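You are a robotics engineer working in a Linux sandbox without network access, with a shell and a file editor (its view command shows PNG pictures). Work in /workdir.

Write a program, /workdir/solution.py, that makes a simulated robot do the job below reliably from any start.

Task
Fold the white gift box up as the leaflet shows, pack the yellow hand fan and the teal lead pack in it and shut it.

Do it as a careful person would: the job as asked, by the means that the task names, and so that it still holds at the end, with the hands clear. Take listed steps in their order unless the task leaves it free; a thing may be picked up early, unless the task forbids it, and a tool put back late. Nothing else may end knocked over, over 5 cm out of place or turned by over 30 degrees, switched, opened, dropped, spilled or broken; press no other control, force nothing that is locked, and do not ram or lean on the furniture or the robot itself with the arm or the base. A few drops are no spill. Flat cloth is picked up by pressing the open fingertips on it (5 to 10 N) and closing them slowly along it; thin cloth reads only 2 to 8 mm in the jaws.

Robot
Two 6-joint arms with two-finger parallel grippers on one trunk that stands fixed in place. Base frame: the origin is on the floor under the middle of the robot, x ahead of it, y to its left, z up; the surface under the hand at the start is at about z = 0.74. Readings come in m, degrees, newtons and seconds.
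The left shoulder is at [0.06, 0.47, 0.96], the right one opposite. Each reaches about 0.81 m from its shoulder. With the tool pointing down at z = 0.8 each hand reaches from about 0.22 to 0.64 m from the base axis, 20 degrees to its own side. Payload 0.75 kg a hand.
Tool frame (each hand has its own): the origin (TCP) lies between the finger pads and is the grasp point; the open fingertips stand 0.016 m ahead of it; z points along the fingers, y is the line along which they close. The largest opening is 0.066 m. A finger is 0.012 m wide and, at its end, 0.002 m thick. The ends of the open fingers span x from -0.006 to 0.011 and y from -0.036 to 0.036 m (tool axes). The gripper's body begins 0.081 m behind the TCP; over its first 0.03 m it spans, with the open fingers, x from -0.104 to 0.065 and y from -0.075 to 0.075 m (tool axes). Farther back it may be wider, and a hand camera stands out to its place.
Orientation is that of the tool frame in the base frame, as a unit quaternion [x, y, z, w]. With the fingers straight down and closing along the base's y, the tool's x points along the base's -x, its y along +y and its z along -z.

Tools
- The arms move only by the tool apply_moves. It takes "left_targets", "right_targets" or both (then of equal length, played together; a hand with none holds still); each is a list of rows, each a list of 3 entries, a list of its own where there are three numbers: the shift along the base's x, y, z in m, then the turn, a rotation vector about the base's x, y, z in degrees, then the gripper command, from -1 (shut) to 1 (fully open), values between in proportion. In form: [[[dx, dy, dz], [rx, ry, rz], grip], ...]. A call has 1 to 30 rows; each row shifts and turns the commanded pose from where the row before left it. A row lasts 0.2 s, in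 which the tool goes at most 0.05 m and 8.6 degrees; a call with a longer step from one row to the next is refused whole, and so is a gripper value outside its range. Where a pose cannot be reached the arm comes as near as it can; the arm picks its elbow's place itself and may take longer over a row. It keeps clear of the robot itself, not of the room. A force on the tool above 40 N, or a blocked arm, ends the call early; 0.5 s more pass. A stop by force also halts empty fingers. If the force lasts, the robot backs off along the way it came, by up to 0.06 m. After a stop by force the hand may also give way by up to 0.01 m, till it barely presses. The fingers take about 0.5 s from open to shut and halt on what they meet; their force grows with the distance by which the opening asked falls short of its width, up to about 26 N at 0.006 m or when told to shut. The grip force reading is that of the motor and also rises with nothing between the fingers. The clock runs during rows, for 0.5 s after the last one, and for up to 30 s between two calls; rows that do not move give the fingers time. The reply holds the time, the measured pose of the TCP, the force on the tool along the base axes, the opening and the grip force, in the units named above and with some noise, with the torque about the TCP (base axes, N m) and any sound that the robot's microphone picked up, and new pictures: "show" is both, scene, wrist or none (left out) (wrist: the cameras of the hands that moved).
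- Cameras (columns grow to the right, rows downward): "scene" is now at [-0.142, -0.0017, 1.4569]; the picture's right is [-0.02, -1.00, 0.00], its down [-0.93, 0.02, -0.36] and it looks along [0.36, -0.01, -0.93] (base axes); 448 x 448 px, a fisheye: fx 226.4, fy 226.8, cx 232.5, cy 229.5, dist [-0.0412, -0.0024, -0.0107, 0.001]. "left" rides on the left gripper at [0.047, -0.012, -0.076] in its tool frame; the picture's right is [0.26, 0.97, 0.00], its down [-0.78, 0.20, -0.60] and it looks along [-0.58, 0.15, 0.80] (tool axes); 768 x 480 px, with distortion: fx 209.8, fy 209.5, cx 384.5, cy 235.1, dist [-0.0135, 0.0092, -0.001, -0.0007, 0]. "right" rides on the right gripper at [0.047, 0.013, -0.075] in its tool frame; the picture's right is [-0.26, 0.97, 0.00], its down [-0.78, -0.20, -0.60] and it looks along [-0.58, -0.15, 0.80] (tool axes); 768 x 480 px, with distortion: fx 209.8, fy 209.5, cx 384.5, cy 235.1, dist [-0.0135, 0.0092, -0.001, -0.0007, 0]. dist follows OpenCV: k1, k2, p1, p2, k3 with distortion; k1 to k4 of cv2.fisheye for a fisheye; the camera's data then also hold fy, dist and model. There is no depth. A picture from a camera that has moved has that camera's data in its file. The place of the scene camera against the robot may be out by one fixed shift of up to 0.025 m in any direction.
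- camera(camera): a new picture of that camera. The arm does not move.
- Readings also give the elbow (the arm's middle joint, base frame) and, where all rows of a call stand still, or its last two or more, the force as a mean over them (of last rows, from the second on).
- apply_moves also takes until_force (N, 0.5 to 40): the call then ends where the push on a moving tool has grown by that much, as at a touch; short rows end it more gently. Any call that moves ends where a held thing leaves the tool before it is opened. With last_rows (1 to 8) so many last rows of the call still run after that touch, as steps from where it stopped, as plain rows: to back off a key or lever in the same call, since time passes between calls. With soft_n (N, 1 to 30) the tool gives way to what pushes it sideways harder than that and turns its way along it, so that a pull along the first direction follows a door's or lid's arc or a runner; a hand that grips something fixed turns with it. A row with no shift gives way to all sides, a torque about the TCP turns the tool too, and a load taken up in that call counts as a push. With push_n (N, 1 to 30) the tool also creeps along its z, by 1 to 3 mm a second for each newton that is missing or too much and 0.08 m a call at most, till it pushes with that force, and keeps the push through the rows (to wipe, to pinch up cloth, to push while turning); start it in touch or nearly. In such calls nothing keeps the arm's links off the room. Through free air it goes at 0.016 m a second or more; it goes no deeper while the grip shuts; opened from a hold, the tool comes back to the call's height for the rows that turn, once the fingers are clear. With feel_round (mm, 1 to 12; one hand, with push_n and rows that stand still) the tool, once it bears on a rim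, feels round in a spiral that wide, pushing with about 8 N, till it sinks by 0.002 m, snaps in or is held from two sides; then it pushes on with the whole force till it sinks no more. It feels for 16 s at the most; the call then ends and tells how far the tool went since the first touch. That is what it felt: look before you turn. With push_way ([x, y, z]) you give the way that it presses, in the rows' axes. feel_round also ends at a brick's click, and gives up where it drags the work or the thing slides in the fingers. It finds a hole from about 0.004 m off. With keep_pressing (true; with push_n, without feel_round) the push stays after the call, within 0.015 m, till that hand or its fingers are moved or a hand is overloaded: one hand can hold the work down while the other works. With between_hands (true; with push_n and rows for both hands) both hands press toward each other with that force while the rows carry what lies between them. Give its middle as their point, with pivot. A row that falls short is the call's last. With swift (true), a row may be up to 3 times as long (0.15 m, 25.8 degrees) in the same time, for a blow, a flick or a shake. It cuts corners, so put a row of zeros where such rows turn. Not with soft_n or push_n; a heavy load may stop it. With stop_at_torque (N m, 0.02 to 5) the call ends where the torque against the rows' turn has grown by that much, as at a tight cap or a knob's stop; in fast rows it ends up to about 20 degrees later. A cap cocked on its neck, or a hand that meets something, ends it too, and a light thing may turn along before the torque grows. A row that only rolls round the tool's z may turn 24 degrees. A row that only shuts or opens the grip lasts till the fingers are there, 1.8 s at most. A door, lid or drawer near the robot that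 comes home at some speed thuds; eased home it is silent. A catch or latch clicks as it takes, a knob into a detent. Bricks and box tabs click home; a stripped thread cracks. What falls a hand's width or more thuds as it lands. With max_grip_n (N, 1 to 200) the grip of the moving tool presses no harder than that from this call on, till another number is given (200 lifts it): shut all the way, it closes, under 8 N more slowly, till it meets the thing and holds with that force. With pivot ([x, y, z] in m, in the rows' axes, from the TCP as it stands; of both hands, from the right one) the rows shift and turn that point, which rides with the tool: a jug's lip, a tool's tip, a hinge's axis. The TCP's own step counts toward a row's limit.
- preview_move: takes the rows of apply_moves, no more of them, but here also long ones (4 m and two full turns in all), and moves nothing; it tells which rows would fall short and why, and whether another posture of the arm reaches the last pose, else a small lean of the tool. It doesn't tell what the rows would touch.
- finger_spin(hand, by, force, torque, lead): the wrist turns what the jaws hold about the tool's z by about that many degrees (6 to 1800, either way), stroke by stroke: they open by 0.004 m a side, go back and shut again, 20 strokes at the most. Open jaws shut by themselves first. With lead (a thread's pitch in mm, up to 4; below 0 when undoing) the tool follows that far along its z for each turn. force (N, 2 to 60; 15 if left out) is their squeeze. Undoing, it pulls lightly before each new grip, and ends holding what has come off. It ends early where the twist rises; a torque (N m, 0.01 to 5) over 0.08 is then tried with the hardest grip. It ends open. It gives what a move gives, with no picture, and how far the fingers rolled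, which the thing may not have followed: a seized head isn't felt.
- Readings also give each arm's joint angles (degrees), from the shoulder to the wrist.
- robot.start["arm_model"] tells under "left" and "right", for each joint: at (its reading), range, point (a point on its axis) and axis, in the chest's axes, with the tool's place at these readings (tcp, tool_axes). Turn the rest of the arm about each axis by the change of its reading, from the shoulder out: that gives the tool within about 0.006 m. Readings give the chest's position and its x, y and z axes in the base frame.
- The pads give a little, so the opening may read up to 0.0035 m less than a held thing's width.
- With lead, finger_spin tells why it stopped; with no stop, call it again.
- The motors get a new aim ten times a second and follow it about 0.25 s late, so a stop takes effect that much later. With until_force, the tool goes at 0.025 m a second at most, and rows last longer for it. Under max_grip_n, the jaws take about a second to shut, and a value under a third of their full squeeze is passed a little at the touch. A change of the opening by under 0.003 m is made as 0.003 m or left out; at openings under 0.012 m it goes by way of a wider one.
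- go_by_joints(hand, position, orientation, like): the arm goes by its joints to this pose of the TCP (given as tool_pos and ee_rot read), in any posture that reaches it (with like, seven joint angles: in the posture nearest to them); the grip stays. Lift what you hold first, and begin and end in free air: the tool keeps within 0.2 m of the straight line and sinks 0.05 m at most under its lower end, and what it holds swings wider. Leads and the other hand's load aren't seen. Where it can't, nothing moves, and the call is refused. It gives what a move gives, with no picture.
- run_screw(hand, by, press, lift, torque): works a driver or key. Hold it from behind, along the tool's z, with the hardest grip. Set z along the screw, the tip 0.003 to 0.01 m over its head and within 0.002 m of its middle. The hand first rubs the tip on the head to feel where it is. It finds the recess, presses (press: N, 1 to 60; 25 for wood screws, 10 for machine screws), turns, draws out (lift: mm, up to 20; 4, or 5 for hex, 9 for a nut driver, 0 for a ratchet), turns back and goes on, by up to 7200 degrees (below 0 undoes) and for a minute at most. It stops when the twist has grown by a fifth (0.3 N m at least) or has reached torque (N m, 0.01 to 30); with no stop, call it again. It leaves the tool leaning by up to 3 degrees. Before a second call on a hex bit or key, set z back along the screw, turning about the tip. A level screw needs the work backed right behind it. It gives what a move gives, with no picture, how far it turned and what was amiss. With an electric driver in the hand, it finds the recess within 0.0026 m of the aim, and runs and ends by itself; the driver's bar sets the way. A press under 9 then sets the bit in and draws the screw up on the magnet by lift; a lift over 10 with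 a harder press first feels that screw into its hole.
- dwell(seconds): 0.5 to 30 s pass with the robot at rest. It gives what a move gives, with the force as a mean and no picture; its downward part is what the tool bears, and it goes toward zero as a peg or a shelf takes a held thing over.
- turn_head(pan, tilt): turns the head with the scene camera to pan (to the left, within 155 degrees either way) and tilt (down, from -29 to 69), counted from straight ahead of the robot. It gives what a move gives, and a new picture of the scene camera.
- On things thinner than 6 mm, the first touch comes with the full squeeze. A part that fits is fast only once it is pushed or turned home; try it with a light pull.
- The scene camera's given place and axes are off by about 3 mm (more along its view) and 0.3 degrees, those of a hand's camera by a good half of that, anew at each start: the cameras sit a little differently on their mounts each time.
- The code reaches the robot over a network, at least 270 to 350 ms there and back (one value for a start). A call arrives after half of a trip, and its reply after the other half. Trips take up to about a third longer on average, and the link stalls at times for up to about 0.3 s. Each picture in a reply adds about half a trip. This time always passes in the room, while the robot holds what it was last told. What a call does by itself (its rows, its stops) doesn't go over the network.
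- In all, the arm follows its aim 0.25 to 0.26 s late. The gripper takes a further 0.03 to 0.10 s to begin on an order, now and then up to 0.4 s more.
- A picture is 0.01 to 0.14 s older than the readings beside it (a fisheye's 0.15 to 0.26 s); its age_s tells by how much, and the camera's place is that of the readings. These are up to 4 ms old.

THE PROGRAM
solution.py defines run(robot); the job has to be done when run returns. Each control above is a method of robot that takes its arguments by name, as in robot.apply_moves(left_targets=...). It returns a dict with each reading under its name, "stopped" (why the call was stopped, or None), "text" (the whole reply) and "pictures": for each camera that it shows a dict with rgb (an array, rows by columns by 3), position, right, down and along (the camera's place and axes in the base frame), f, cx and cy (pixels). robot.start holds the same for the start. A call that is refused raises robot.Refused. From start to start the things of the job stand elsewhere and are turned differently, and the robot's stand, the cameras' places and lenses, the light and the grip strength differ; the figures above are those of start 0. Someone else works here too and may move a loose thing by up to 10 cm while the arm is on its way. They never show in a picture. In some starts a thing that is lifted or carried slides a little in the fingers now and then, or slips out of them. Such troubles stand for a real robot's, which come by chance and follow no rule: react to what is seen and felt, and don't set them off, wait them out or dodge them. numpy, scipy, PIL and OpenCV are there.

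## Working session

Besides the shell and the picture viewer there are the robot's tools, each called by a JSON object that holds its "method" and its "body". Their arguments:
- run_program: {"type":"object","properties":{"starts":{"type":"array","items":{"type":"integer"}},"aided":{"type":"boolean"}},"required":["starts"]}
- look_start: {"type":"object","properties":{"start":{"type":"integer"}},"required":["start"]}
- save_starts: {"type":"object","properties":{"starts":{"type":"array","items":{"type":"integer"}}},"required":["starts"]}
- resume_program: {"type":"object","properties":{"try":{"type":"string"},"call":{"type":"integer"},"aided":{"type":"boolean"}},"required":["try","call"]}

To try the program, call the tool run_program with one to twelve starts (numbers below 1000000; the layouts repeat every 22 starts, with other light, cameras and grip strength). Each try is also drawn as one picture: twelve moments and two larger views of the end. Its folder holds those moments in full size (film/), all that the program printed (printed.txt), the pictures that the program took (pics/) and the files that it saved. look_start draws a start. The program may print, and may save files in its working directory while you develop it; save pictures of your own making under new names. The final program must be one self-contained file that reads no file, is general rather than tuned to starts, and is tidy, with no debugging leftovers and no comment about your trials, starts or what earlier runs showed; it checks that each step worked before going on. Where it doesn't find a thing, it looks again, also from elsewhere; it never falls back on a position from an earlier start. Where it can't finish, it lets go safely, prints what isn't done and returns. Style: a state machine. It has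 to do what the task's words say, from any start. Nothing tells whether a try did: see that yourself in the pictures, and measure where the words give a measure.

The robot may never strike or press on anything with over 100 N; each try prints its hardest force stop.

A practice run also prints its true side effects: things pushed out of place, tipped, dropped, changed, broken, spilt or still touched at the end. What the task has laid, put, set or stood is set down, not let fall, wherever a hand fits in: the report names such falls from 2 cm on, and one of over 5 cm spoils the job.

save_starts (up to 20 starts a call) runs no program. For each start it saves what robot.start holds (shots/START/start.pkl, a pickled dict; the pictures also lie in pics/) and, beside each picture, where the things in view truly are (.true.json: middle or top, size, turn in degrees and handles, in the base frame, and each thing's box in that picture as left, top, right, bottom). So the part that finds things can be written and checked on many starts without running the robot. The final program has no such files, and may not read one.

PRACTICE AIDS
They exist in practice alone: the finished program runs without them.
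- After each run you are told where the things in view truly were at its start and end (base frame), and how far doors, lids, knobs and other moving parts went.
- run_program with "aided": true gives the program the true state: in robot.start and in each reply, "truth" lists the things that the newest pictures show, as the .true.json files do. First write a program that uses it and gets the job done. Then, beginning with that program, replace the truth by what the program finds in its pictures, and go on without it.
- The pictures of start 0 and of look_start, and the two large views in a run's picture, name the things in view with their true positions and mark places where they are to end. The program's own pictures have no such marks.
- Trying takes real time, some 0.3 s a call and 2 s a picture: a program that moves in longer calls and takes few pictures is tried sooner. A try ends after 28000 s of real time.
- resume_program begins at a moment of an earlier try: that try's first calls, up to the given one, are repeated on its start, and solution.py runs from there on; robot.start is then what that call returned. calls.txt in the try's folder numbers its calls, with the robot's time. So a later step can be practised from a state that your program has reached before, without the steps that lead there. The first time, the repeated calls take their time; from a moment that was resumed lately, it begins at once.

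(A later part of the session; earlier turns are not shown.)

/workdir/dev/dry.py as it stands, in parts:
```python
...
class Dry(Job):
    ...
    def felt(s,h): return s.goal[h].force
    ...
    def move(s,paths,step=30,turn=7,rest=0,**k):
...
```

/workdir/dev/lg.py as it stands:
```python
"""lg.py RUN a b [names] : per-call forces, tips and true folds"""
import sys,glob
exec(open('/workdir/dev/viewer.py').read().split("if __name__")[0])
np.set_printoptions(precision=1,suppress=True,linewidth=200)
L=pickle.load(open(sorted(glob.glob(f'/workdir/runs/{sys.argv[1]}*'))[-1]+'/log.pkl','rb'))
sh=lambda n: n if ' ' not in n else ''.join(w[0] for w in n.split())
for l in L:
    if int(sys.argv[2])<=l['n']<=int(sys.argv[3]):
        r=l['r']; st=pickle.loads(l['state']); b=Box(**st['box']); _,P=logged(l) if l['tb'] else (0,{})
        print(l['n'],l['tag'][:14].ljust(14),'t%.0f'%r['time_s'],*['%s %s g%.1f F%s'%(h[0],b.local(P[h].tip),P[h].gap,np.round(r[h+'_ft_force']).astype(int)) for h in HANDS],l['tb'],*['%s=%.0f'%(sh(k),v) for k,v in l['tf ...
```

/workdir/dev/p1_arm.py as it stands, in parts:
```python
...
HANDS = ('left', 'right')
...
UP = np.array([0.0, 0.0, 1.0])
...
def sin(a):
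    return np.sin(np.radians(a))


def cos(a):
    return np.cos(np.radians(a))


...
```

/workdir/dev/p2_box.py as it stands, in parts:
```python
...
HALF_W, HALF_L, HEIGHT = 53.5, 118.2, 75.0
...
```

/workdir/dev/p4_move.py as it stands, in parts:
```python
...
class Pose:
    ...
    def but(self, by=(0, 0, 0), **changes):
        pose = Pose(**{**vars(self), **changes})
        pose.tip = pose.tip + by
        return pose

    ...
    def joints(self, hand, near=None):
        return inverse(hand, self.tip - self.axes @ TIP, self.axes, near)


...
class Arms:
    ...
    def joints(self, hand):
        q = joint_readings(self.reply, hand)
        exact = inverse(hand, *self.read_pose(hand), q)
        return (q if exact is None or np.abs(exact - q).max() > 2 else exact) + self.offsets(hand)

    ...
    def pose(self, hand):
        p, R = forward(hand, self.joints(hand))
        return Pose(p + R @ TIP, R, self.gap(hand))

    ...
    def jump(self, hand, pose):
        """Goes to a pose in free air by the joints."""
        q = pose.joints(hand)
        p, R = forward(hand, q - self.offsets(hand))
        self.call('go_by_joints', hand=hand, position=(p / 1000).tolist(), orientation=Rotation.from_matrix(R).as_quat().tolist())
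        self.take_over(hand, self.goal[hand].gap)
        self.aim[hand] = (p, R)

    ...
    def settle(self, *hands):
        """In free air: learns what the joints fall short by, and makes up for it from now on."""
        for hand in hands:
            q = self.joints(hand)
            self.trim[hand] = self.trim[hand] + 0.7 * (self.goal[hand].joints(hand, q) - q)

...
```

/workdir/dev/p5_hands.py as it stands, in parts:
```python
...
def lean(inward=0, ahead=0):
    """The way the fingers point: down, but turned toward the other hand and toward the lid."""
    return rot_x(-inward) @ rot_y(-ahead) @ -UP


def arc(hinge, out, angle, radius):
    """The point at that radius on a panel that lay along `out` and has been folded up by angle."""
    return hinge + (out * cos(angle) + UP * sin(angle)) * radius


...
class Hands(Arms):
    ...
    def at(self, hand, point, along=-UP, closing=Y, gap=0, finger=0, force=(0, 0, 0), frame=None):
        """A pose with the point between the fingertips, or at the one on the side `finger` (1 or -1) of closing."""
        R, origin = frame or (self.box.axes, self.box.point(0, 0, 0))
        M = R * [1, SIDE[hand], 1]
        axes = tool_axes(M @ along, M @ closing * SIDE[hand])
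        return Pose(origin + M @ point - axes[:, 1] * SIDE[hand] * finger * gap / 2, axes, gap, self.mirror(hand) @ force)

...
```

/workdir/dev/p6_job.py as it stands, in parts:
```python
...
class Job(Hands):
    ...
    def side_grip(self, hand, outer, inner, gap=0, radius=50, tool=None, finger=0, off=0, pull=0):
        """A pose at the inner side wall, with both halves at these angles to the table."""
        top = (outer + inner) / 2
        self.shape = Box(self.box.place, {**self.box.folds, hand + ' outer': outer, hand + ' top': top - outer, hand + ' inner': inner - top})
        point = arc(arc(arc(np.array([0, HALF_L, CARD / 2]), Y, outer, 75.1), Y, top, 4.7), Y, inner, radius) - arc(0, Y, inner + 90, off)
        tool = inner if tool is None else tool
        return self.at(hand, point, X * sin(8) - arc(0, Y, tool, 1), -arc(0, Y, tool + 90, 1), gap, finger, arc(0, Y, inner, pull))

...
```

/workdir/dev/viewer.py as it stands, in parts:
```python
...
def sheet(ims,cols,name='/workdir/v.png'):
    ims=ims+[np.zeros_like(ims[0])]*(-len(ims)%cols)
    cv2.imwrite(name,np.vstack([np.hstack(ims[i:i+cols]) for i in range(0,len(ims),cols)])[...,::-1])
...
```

```bash
cd /workdir/dev; cat > b3.py <<'E'
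def body(m):
    h='left'; m.quiet=False; g=partial(m.side_grip,h)
    def ruler(a,top,d=13,down=0,slack=2):
        peak=arc(np.array([0,HALF_L,75.85]),Y,90+top,4.7)+arc(0,Y,90+a,.75)
        tip=peak+arc(0,Y,180+a,d)
        gap=(119+slack-tip[1])/sin(a)
        return m.at(h,tip,X*sin(8)-arc(0,Y,a,1),-arc(0,Y,a+90,1),gap,-1,-down*UP)
    m.move({h:[g(90,160,60,12,32,-1,1),g(90,185,50,12,24,-1,1),ruler(22,13)]},step=6,turn=4,rest=1,show='both')
    m.move({h:ruler(22,15,down=14)},rest=1,show='wrist'); print(m.felt(h))
    for a,top,down in((35,28,14),(48,41,14),(60,55,14),(72,68,12),(82,80,10),(92,88,8)):
        m.move({h:ruler(a,top,down=down)},step=6,turn=4,rest=1,show='wrist'); print(m.felt(h),m.goal[h].gap,m.gap(h))
    m.move({h:ruler(92,88).but(gap=40)},rest=5,show='both')
E
cd ..; ./mr b3 038_start2 116; cd dev; cat > t3.py <<'E'
import sys
exec(open('/workdir/dev/dry.py').read().split("if __name__=='__main__':\n    a=sys")[0])
m=Dry((391,-3,2)); m.box.folds.update({'back':77,'front':77,'lid':-88,'left wing':88,'right wing':81,'left outer':90,'left top':53,'left inner':127,'left back ear':90,'left front ear':90,'right back ear':76,'right front ear':69})
m.headroom=175; m.tb=(376,-2,4); m.gauge=0; m.eyes='f'
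m.goal={'left':m.side_grip('left',88,132,66,13,48,-1,1),'right':m.at('right',[0,45,3],lean(10),-X)}; m.q={h:m.goal[h].joints(h) for h in HANDS}; m.shape=None
exec(open('/workdir/dev/b3.py').read()); body(m); sheet(m.ims,5)
E
timeout 100 python3 t3.py
```

```text
 320.3
[  0.   0. -14.]
[  0.   0. -14.] 28.044518966725718 28.044518966725718
[  0.   0. -14.] 20.372252377997764 20.372252377997764
[  0.   0. -14.] 15.934328947735365 15.934328947735365
[  0.   0. -12.] 12.500074629497757 12.500074629497757
[  0.   0. -10.] 10.07863236050584 10.07863236050584
[ 0.  0. -8.] 7.797736720643976 7.797736720643976
```

{"method": "resume_program", "body": {"try": "038_start2", "call": 116, "aided": true}}

```text
start 2: the program ran to its end; ended at 340 s after 9 calls; force stops 0; side effects: gift box is still touched; gift box left inner is still touched; picture: runs/039_start2/film.png
truly, at the start (base frame, m): white gift box middle [0.312, 0.018, 0.741], turned -86.0 degrees; yellow hand fan middle [0.448, 0.446, 0.774], turned -15.0 degrees; white gift box inside top [0.316, 0.018, 0.742], turned -86.0 degrees; teal lead pack middle [0.44, -0.285, 0.751], turned -155.0 degrees; white gift box left back ear middle [0.393, 0.163, 0.741], turned to 0.0 degrees (shut 90.0, open 0.0); white gift box left lid wing middle [0.484, 0.167, 0.741], turned to 0.0 degrees (shut 90.0, open 0.0); white gift box left inner wall middle [0.298, 0.253, 0.741], turned to 0.0 degrees (shut 90.0, open 0.0); white gift box right outer wall middle [0.322, -0.138, 0.741], turned to -0.0 degrees (shut 90.0, open 0.0); white gift box right back ear middle [0.41, -0.116, 0.741], turned to 0.0 degrees (shut 90.0, open 0.0); white gift box left wall top middle [0.3, 0.214, 0.741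], turned to 0.0 degrees (shut 90.0, open 0.0); white gift box back wall middle [0.403, 0.024, 0.741], turned to -0.0 degrees (shut 90.0, open 0.0); white gift box right wall top middle [0.324, -0.177, 0.741], turned to 0.0 degrees (shut 90.0, open 0.0); white gift box left outer wall middle [0.303, 0.174, 0.741], turned to -0.0 degrees (shut 90.0, open 0.0); white gift box right front ear middle [0.232, -0.127, 0.741], turned to -0.0 degrees (shut 90.0, open 0.0); white gift box front wall middle [0.222, 0.013, 0.741], turned to -0.0 degrees (shut 90.0, open 0.0); white gift box right inner wall middle [0.327, -0.216, 0.741], turned to 0.0 degrees (shut 90.0, open 0.0)
truly, at the end (base frame, m): white gift box middle [0.387, -0.002, 0.741], turned -87.0 degrees; yellow hand fan middle [0.448, 0.446, 0.774], turned -15.0 degrees; white gift box inside top [0.391, -0.002, 0.742], turned -87.0 degrees; teal lead pack middle [0.445, -0.299, 0.751], turned -166.0 degrees; white gift box left wall top middle [0.382, 0.116, 0.818], turned to 32.0 degrees (shut 90.0, open 0.0); white gift box left inner wall middle [0.383, 0.09, 0.793], turned to 105.7 degrees (shut 90.0, open 0.0); white gift box left outer wall middle [0.382, 0.117, 0.779], turned to 88.9 degrees (shut 90.0, open 0.0); white gift box left back ear middle [0.42, 0.116, 0.781], turned to 89.2 degrees (shut 90.0, open 0.0); white gift box left front ear middle [0.343, 0.112, 0.781], turned to 89.1 degrees (shut 90.0, open 0.0); white gift box back wall middle [0.449, 0.001, 0.778], turned to 76.8 degrees (shut 90.0, open 0.0); white gift box front wall middle [0.325, -0.005, 0.777], turned to 76.6 degrees (shut 90.0, open 0.0); white gift box right back ear middle [0.432, -0.119, 0.781], turned to 81.7 degrees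 (shut 90.0, open 0.0); white gift box right front ear middle [0.353, -0.129, 0.781], turned to 68.7 degrees (shut 90.0, open 0.0); white gift box right outer wall middle [0.395, -0.158, 0.741], turned to 0.3 degrees (shut 90.0, open 0.0); white gift box left lid wing middle [0.509, 0.114, 0.831], turned to 89.3 degrees (shut 90.0, open 0.0); white gift box lid middle [0.509, 0.004, 0.804], turned to -88.4 degrees (shut 90.0, open 0.0)
truly, parts that move: white gift box left back ear turns from 90 (shut) to 0 (open) degrees: 0 at the start, 0 to 91.4 on the way, 89.2 at the end; white gift box left lid wing turns from 90 (shut) to 0 (open) degrees: 0 at the start, 0 to 89.6 on the way, 89.3 at the end; white gift box left inner wall turns from 90 (shut) to 0 (open) degrees: 0 at the start, 0 to 125.7 on the way, 105.7 at the end; white gift box right outer wall turns from 90 (shut) to 0 (open) degrees: -0 at the start, -0 to 0.7 on the way, 0.3 at the end; white gift box right back ear turns from 90 (shut) to 0 (open) degrees: 0 at the start, 0 to 82.1 on the way, 81.7 at the end; white gift box left wall top turns from 90 (shut) to 0 (open) degrees: 0 at the start, 0 to 46.7 on the way, 32 at the end; white gift box back wall turns from 90 (shut) to 0 (open) degrees: -0 at the start, -0 to 79 on the way, 76.8 at the end; white gift box right wall top turns from 90 (shut) to 0 (open) degrees: 0 at the start, -0.2 to 0 on the way, -0.2 at the end
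#117  l e[ 0 -1  1] | lbe=91 lfe=91 li=88 lo=91 lt=18
#118  l e[ 0  2 -5] | lbe=88 lfe=88 lo=87 lt=34
[ 0.2 -0.5 -8.1]
#119  l e[-1  3 -2] | li=107 lt=21
[-1.5  2.5 -2.2] 28.044518966725718 30.700000000000003
#120  l e[-1  1  0] | li=123 lo=89 lt=14
[-2.2  3.9  1.2] 20.372252377997764 22.700000000000003
#121  l e[-1  1  1] | lbe=90 lfe=90 li=126 lt=24
[-3.2  4.3  1.5] 15.934328947735365 18.2
#122  l e[-3 -1 -1] | box=(387,-2,3.0,0) li=123 lt=34
[-0.8  1.7 -6.5] 12.500074629497757 14.5
#123  l e[-4 -4 -3] | li=118 lt=43
[  0.2   0.7 -11.4] 10.07863236050584 11.5
#124  l e[-4 -5 -3] w10.0 | lt=47
[-1.3  2.1 -0.8] 7.797736720643976 10.0
#125  l e[-2 -3 -3] | li=106 lt=32
real 31 (387, -2, 3.0, 0) back=77 front=77 lbe=89 lfe=89 li=106 lo=89 lt=32 lw=89 lid=-88 rbe=82 rfe=69 rw=82
```

```bash
cd /workdir/dev; cat > b3.py <<'E'
def body(m):
    h='left'; m.quiet=False; g=partial(m.side_grip,h)
    def ruler(a,top,d=13,down=0,slack=2):
        peak=arc(np.array([0,HALF_L,75.85]),Y,90+top,4.7)+arc(0,Y,90+a,.75)
        tip=peak+arc(0,Y,180+a,d)
        gap=(119+slack-tip[1])/sin(a)
        return m.at(h,tip,X*sin(8)-arc(0,Y,a,1),-arc(0,Y,a+90,1),gap,-1,-down*UP)
    m.move({h:[g(90,160,60,12,32,-1,1),g(90,185,50,12,24,-1,1),ruler(22,13,11,0,6)]},step=6,turn=4,rest=1,show='both')
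    for top,down in((20,10),(45,14),(75,18),(90,22)):
        p=ruler(22,top,11,down,6).but(gap=46); m.move({h:ruler(22,top,11,down,17.2+119-ruler(22,top,11).tip[1]*0-119-(118.2-(arc(np.array([0,HALF_L,75.85]),Y,90+top,4.7)+arc(0,Y,202,11))[1]))},rest=2,show='wrist'); print(m.felt(h),m.reply['left_ft_force'],m.goal[h].gap,m.gap(h))
    m.move({h:ruler(22,80,11,0,4)},rest=1,show='wrist')
    for outer, inner, tool, gap, radius in ((90, 215, 45, 46, 22), (90, 235, 72, 36, 28), (90, 252, 86, 25, 32), (90, 263, 90, 14, 34)):
        m.move({h: g(outer, inner, gap, radius, tool, -1, 1)}, step=6, turn=4, rest=1, show='wrist')
    m.move({h:g(90,270,0,34,90,-1,1)},rest=3,show='both')
    m.move({h:g(90,270,40,34,90,0,-2)},rest=5,show='both')
E
cd ..; ./mr b3 038_start2 116; cd dev; sed -i "s/m.shape=None$/m.shape=None; m.reply['left_ft_force']=0/" t3.py; timeout 100 python3 t3.py
```

```text
 320.3
[  0.   0. -10.] 0 48.80040892597226 48.80040892597226
[  0.   0. -14.] 0 48.80040892597226 48.80040892597226
[  0.   0. -18.] 0 48.80040892597219 48.80040892597219
[  0.   0. -22.] 0 48.80040892597219 48.80040892597219
```

{"method": "resume_program", "body": {"try": "038_start2", "call": 116, "aided": true}}

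```text
start 2: the program ran to its end; ended at 346 s after 12 calls; force stops 1, the hardest at 43 N; side effects: gift box is still touched; gift box left inner is still touched; picture: runs/040_start2/film.png
truly, at the start (base frame, m): white gift box middle [0.312, 0.018, 0.741], turned -86.0 degrees; yellow hand fan middle [0.448, 0.446, 0.774], turned -15.0 degrees; white gift box inside top [0.316, 0.018, 0.742], turned -86.0 degrees; teal lead pack middle [0.44, -0.285, 0.751], turned -155.0 degrees; white gift box left back ear middle [0.393, 0.163, 0.741], turned to 0.0 degrees (shut 90.0, open 0.0); white gift box left lid wing middle [0.484, 0.167, 0.741], turned to 0.0 degrees (shut 90.0, open 0.0); white gift box left inner wall middle [0.298, 0.253, 0.741], turned to 0.0 degrees (shut 90.0, open 0.0); white gift box right outer wall middle [0.322, -0.138, 0.741], turned to -0.0 degrees (shut 90.0, open 0.0); white gift box right back ear middle [0.41, -0.116, 0.741], turned to 0.0 degrees (shut 90.0, open 0.0); white gift box left wall top middle [0.3, 0.214, 0.741], turned to 0.0 degrees (shut 90.0, open 0.0); white gift box back wall middle [0.403, 0.024, 0.741], turned to -0.0 degrees (shut 90.0, open 0.0); white gift box right wall top middle [0.324, -0.177, 0.741], turned to 0.0 degrees (shut 90.0, open 0.0); white gift box left outer wall middle [0.303, 0.174, 0.741], turned to -0.0 degrees (shut 90.0, open 0.0); white gift box right front ear middle [0.232, -0.127, 0.741], turned to -0.0 degrees (shut 90.0, open 0.0); white gift box front wall middle [0.222, 0.013, 0.741], turned to -0.0 degrees (shut 90.0, open 0.0); white gift box right inner wall middle [0.327, -0.216, 0.741], turned to 0.0 degrees (shut 90.0, open 0.0)
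truly, at the end (base frame, m): white gift box middle [0.388, -0.003, 0.741], turned -87.0 degrees; yellow hand fan middle [0.448, 0.446, 0.774], turned -15.0 degrees; white gift box inside top [0.392, -0.003, 0.742], turned -87.0 degrees; teal lead pack middle [0.445, -0.299, 0.751], turned -166.0 degrees; white gift box left wall top middle [0.383, 0.115, 0.818], turned to 25.2 degrees (shut 90.0, open 0.0); white gift box left inner wall middle [0.384, 0.092, 0.79], turned to 119.5 degrees (shut 90.0, open 0.0); white gift box left outer wall middle [0.383, 0.116, 0.779], turned to 89.7 degrees (shut 90.0, open 0.0); white gift box left back ear middle [0.422, 0.115, 0.781], turned to 89.4 degrees (shut 90.0, open 0.0); white gift box left front ear middle [0.345, 0.111, 0.781], turned to 89.4 degrees (shut 90.0, open 0.0); white gift box front wall middle [0.327, -0.006, 0.777], turned to 77.8 degrees (shut 90.0, open 0.0); white gift box back wall middle [0.451, 0.0, 0.778], turned to 76.2 degrees (shut 90.0, open 0.0); white gift box right back ear middle [0.433, -0.12, 0.781], turned to 81.7 degrees (shut 90.0, open 0.0); white gift box right front ear middle [0.354, -0.129, 0.781], turned to 68.7 degrees (shut 90.0, open 0.0); white gift box right outer wall middle [0.395, -0.159, 0.741], turned to 0.2 degrees (shut 90.0, open 0.0); white gift box left lid wing middle [0.512, 0.113, 0.831], turned to 89.3 degrees (shut 90.0, open 0.0); white gift box lid middle [0.511, 0.003, 0.803], turned to -88.3 degrees (shut 90.0, open 0.0)
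truly, parts that move: white gift box left back ear turns from 90 (shut) to 0 (open) degrees: 0 at the start, 0 to 103.2 on the way, 89.4 at the end; white gift box left lid wing turns from 90 (shut) to 0 (open) degrees: 0 at the start, 0 to 89.3 on the way, 89.3 at the end; white gift box left inner wall turns from 90 (shut) to 0 (open) degrees: 0 at the start, 0 to 126.7 on the way, 119.5 at the end; white gift box right outer wall turns from 90 (shut) to 0 (open) degrees: -0 at the start, -0 to 0.4 on the way, 0.2 at the end; white gift box right back ear turns from 90 (shut) to 0 (open) degrees: 0 at the start, 0 to 81.7 on the way, 81.7 at the end; white gift box left wall top turns from 90 (shut) to 0 (open) degrees: 0 at the start, -8.5 to 57.2 on the way, 25.2 at the end; white gift box back wall turns from 90 (shut) to 0 (open) degrees: -0 at the start, -0 to 76.4 on the way, 76.2 at the end; white gift box right wall top turns from 90 (shut) to 0 (open) degrees: 0 at the start, -0.2 to 0 on the way, -0.2 at the end
#117  l e[ 0 -2  1] | lbe=91 lfe=91 li=83 lo=90 lt=15
#118  l e[ 0  2 -4] | lbe=89 lfe=89 li=68 lo=87 lt=51
[ 0.2 -0.6 -5.5] [0.2, 1.1, 18.1] 48.80040892597226 51.5
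#119  l e[ 0  3 -4] | li=65 lt=54
[ 0.3 -0.9 -7.6] [-1.0, 3.2, 26.8] 48.80040892597226 53.199999999999996
#120  l e[ 0  4 -2] | li=63 lt=57
[  0.9  -2.  -10.5] [-0.2, 2.5, 33.5] 48.80040892597219 53.699999999999996
  !! 121 stopped in row 3 (left hand): the force on the tool passed its limit at 43 N (the readings are from after the stop); the commanded pose is now the measured one []
#121  l e[0 0 0] | li=61 lt=48
[-0.  -0.1  0. ] [0.7, -1.0, -0.2] 48.80040892597219 64.8
#122  l e[ 4 -1  7] | li=59 lo=84 lt=36
#123  l e[ 5 -2  9] | lfe=91 li=68 lo=82 lt=39
#124  l e[ 6 -9 17] | lfe=102 li=82 lo=87 lt=27
#125  l e[  6 -13  23] | lfe=104 li=111 lo=90 lt=2
#126  l e[  5 -15  26] | front=78 lbe=95 li=122 lt=-8
#127  l e[  6 -11  26] w21.3 | lbe=103 li=127 lo=93
#128  l e[ 5 -4  9] | lbe=89 lfe=89 li=120 lo=90 lt=25
real 38 (388, -3, 3.0, 0) back=76 front=78 lbe=89 lfe=89 li=120 lo=90 lt=25 lw=89 lid=-88 rbe=82 rfe=69 rw=82
```

```bash
cd /workdir/dev
cat > b3.py <<'E'
def roll(m,h,inner,tool,r,top,down=0,slack=2):
    peak=arc(np.array([0,HALF_L,75.85]),Y,90+top,4.7)+arc(0,Y,inner-90,.75)
    tip=peak+arc(0,Y,inner,r)
    gap=min(66,(119+slack-tip[1])/sin(tool))
    return m.at(h,tip,X*sin(8)-arc(0,Y,tool,1),-arc(0,Y,tool+90,1),gap,-1,-down*UP)
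def body(m):
    h='left'; o='right'; m.quiet=False; g=partial(m.side_grip,h); R=partial(roll,m,h)
    m.move({h:[g(90,160,60,12,32,-1,1),g(90,185,50,12,24,-1,1),R(202,22,12,13,0,3)]},step=6,turn=4,rest=1,show='both')
    q=m.pose(o).but(gap=0)
    def top(gap,z,down=0): return m.at(o,[0,122,z],-UP,-X*cos(5)+Y*sin(5)*-1,gap,0,-down*UP)
    m.move({o:[q,q.but(15*UP),m.at(o,[0,60,110],lean(10),-X),top(66,100),top(66,82)]},rest=1,show='wrist'); m.settle(o)
    m.move({o:[top(66,72),top(66,70,8)]},step=5,rest=1,show='wrist')
    for gap,z in((54,68),(42,65),(32,63)):
        m.move({o:top(gap,z,8)},step=5,rest=1,show='both')
    for t,down in((40,8),(70,12),(90,14)):
        m.move({h:R(202,22,12,t,down,6)},rest=2,show='wrist'); print(m.reply['left_ft_force'],m.goal[h].gap,m.gap(h))
    m.move({h:R(202,22,12,80,0,3)},rest=1,show='wrist')
    for inner,tool,r in((215,48,18),(235,70,22),(252,84,26),(264,90,30)):
        m.move({h:R(inner,tool,r,85,0,1)}, step=6, turn=4, rest=1, show='wrist')
    m.move({h:R(270,90,30,90).but(gap=0)},rest=3,show='both')
    m.move({h:R(270,90,30,90).but(gap=40)},rest=5,show='both')
E
cd ..; ./mr b3 038_start2 116; cd dev; timeout 100 python3 t3.py
```

```text
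 320.3
0 56.66815090417042 56.66815090417042
  8  {lrail/table: 9.7}
0 60.39326833854965 60.39326833854965
  9  {lrail/table: 7.7}
0 61.149914610366714 61.149914610366714
```

```bash
cd /workdir/dev; sed -i 's/R(202,22,12,t,down,6)/R(203,23,11,t,down,2)/; s/R(202,22,12,13,0,3)/R(203,23,11,13,0,3)/; s/R(202,22,12,80,0,3)/R(203,23,11,80,0,2)/' b3.py; cd ..; ./mr b3 038_start2 116; cd dev; timeout 100 python3 t3.py
```

```text
 320.3
0 41.562348929454025 41.562348929454025
0 45.133739715651224 45.133739715651224
0 45.8591610134172 45.8591610134172
```

{"method": "resume_program", "body": {"try": "038_start2", "call": 116, "aided": true}}

```text
start 2: the program ran to its end; ended at 358 s after 16 calls; force stops 0; side effects: gift box right back ear is still touched; gift box left inner is still touched; picture: runs/041_start2/film.png
truly, at the start (base frame, m): white gift box middle [0.312, 0.018, 0.741], turned -86.0 degrees; yellow hand fan middle [0.448, 0.446, 0.774], turned -15.0 degrees; white gift box inside top [0.316, 0.018, 0.742], turned -86.0 degrees; teal lead pack middle [0.44, -0.285, 0.751], turned -155.0 degrees; white gift box left back ear middle [0.393, 0.163, 0.741], turned to 0.0 degrees (shut 90.0, open 0.0); white gift box left lid wing middle [0.484, 0.167, 0.741], turned to 0.0 degrees (shut 90.0, open 0.0); white gift box left inner wall middle [0.298, 0.253, 0.741], turned to 0.0 degrees (shut 90.0, open 0.0); white gift box right outer wall middle [0.322, -0.138, 0.741], turned to -0.0 degrees (shut 90.0, open 0.0); white gift box right back ear middle [0.41, -0.116, 0.741], turned to 0.0 degrees (shut 90.0, open 0.0); white gift box left wall top middle [0.3, 0.214, 0.741], turned to 0.0 degrees (shut 90.0, open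 0.0); white gift box back wall middle [0.403, 0.024, 0.741], turned to -0.0 degrees (shut 90.0, open 0.0); white gift box right wall top middle [0.324, -0.177, 0.741], turned to 0.0 degrees (shut 90.0, open 0.0); white gift box left outer wall middle [0.303, 0.174, 0.741], turned to -0.0 degrees (shut 90.0, open 0.0); white gift box right front ear middle [0.232, -0.127, 0.741], turned to -0.0 degrees (shut 90.0, open 0.0); white gift box front wall middle [0.222, 0.013, 0.741], turned to -0.0 degrees (shut 90.0, open 0.0); white gift box right inner wall middle [0.327, -0.216, 0.741], turned to 0.0 degrees (shut 90.0, open 0.0)
truly, at the end (base frame, m): white gift box middle [0.39, 0.001, 0.741], turned -88.0 degrees; yellow hand fan middle [0.448, 0.446, 0.774], turned -15.0 degrees; white gift box inside top [0.394, 0.001, 0.742], turned -88.0 degrees; teal lead pack middle [0.445, -0.299, 0.751], turned -166.0 degrees; white gift box left wall top middle [0.386, 0.12, 0.818], turned to 29.7 degrees (shut 90.0, open 0.0); white gift box left inner wall middle [0.387, 0.093, 0.793], turned to 108.1 degrees (shut 90.0, open 0.0); white gift box left outer wall middle [0.386, 0.12, 0.779], turned to 88.9 degrees (shut 90.0, open 0.0); white gift box left front ear middle [0.347, 0.116, 0.781], turned to 89.2 degrees (shut 90.0, open 0.0); white gift box right front ear middle [0.355, -0.125, 0.781], turned to 68.6 degrees (shut 90.0, open 0.0); white gift box right back ear middle [0.428, -0.117, 0.778], turned to 81.2 degrees (shut 90.0, open 0.0); white gift box right outer wall middle [0.397, -0.155, 0.741], turned to 0.1 degrees (shut 90.0, open 0.0); white gift box right wall top middle [0.398, -0.194, 0.741], turned to -0.1 degrees (shut 90.0, open 0.0);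 white gift box left lid wing middle [0.497, 0.116, 0.844], turned to 89.2 degrees (shut 90.0, open 0.0); white gift box right lid wing middle [0.506, -0.109, 0.844], turned to 81.2 degrees (shut 90.0, open 0.0); white gift box back wall middle [0.446, 0.004, 0.779], turned to 86.1 degrees (shut 90.0, open 0.0); white gift box front wall middle [0.328, -0.001, 0.777], turned to 76.8 degrees (shut 90.0, open 0.0)
truly, parts that move: white gift box left back ear turns from 90 (shut) to 0 (open) degrees: 0 at the start, 0 to 89.4 on the way, 89.4 at the end; white gift box left lid wing turns from 90 (shut) to 0 (open) degrees: 0 at the start, 0 to 89.3 on the way, 89.2 at the end; white gift box left inner wall turns from 90 (shut) to 0 (open) degrees: 0 at the start, 0 to 127.9 on the way, 108.1 at the end; white gift box right outer wall turns from 90 (shut) to 0 (open) degrees: -0 at the start, -0 to 0.4 on the way, 0.1 at the end; white gift box right back ear turns from 90 (shut) to 0 (open) degrees: 0 at the start, 0 to 89.2 on the way, 81.2 at the end; white gift box left wall top turns from 90 (shut) to 0 (open) degrees: 0 at the start, 0 to 48.5 on the way, 29.7 at the end; white gift box back wall turns from 90 (shut) to 0 (open) degrees: -0 at the start, -0 to 92.1 on the way, 86.1 at the end; white gift box right wall top turns from 90 (shut) to 0 (open) degrees: 0 at the start, -0.2 to 0 on the way, -0.1 at the end
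#117  l e[ 0 -1  0] | li=89 lt=18
#118  r e[ 0  1 -1] | li=92
#119  r e[0 0 2] | 
#120  r e[-2  1  1] | li=94 rbe=84
#121  r e[-4 -1  1] | rbe=88
#122  r e[-4  0  0] | li=96
#123  l e[ 0  1 -1] | back=91 lt=22
[0.5, 2.1, 17.6] 41.562348929454025 42.0
#124  l e[-1  3 -1] | lt=31
[-1.5, 1.7, 21.0] 45.133739715651224 47.5
#125  l e[-1  3 -1] | lt=33
[-0.1, 0.1, 24.0] 45.8591610134172 49.0
#126  l e[ 2 -1  6] | li=76 lt=20
#127  l e[ 1 -1  0] | li=107
#128  l e[ 1 -1  0] | box=(389,-3,3.0,0) li=123 lo=90 lt=24
  !! 129 stopped in row 5 (left hand): the held thing left the tool; the commanded pose is now the measured one []
#129  l e[0 0 0] | li=125 lt=33
  !! 130 stopped in row 3 (left hand): the held thing left the tool; the commanded pose is now the measured one []
#130  l e[0 0 0] | box=(390,-3,2.0,0) li=121 lt=41
#131  l e[ 4 -4  8] w6.3 | li=128 lt=48
#132  l e[ 3 -5  8] | back=86 box=(390,1,2.0,0) li=108 lt=30 rbe=81
real 58 (390, 1, 2.0, 0) back=86 front=77 lbe=89 lfe=89 li=108 lo=89 lt=30 lw=89 lid=-88 rbe=81 rfe=69 rw=81
```

```bash
cd /workdir/dev; python3 ov.py 040 119:lzraw; cp ../v.png /tmp/a.png; python3 ov.py 041 125:lzraw 119:rzraw 122:rzraw; python3 - <<'E'
import cv2,numpy as np
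a=cv2.imread('/tmp/a.png'); b=cv2.imread('/workdir/v.png'); b[480:,768:]=a; cv2.imwrite('/workdir/v.png',b)
E
python3 lg.py 041 117 126 li lt lo front back; python3 lg.py 040 117 120 li lt lo
```

```text
117                t323 l [  0.1 113.7  59.3] g40.0 F[-1 -1  6] r [ -3.6 -44.    0.6] g0.0 F[ 2  0 18] (388, -3, 3.0, 0) li=89 lt=18 back=76 lo=89 front=76
118                t327 l [ -0.6 113.6  58.7] g40.0 F[-1 -1  5] r [  -0.5 -122.8   80.9] g66.0 F[2 2 3] (388, -3, 3.0, 0) li=92 lt=18 back=76 lo=89 front=76
119                t329 l [  0.1 114.2  58.7] g40.0 F[-1  0  5] r [  -0.1 -122.4   71.2] g65.5 F[-4 -2 14] (388, -3, 3.0, 0) li=93 lt=18 back=76 lo=89 front=76
120                t331 l [ -0.2 114.3  57.9] g40.0 F[-1 -1  6] r [  -1.8 -122.5   69.5] g52.7 F[-4 -2 16] (388, -3, 3.0, 0) li=94 lt=18 back=76 lo=89 front=76
121                t332 l [ -0.7 114.7  57.5] g40.0 F[-1  0  5] r [  -3.8 -120.2   66.1] g40.8 F[-4  1 17] (388, -3, 3.0, 0) li=95 lt=17 back=76 lo=88 front=76
122                t334 l [ -0.7 114.7  57.5] g40.0 F[0 0 5] r [  -3.3 -121.9   63.6] g31.2 F[-6 -5 15] (388, -3, 3.0, 0) li=96 lt=17 back=76 lo=88 front=76
123                t336 l [  0.6 114.1  56.1] g42.0 F[ 0  2 18] r [  -3.3 -121.9   63.6] g31.2 F[-7 -4 15] (388, -3, 3.0, 0) li=96 lt=22 back=91 lo=89 front=76
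124                t338 l [ -0.2 114.8  52.1] g47.5 F[-2  2 21] r [  -3.  -121.6   63.2] g31.0 F[-6 -3 15] (388, -3, 3.0, 0) li=96 lt=31 back=91 lo=88 front=76
125                t339 l [ -0.8 114.6  50. ] g49.0 F[ 0  0 24] r [  -3.  -121.6   63.2] g31.0 F[-5 -3 14] (388, -3, 3.0, 0) li=96 lt=33 back=91 lo=88 front=76
126                t342 l [  2.3 110.6  58.2] g46.5 F[0 0 0] r [  -4.3 -121.2   62.4] g30.7 F[-5 -1 17] (388, -3, 3.0, 0) li=76 lt=20 back=92 lo=87 front=76
117                t323 l [ -0.1 113.9  54.9] g50.8 F[ 1 -2  6] r [ -3.6 -44.    0.6] g0.0 F[ 2  0 18] (388, -3, 3.0, 0) li=83 lt=15 lo=90
118                t326 l [  0.2 117.2  50.5] g51.5 F[ 0  1 18] r [ -3.6 -44.    0.6] g0.0 F[ 2  0 17] (388, -3, 3.0, 0) li=68 lt=51 lo=87
119                t328 l [  0.3 117.3  49.1] g53.2 F[-1  3 27] r [ -3.6 -44.    0.6] g0.0 F[ 3  0 16] (388, -3, 3.0, 0) li=65 lt=54 lo=88
120                t329 l [ -0.  116.3  49.2] g53.7 F[ 0  2 34] r [ -3.6 -44.    0.6] g0.0 F[ 1  0 17] (388, -3, 3.0, 0) li=63 lt=57 lo=88
```

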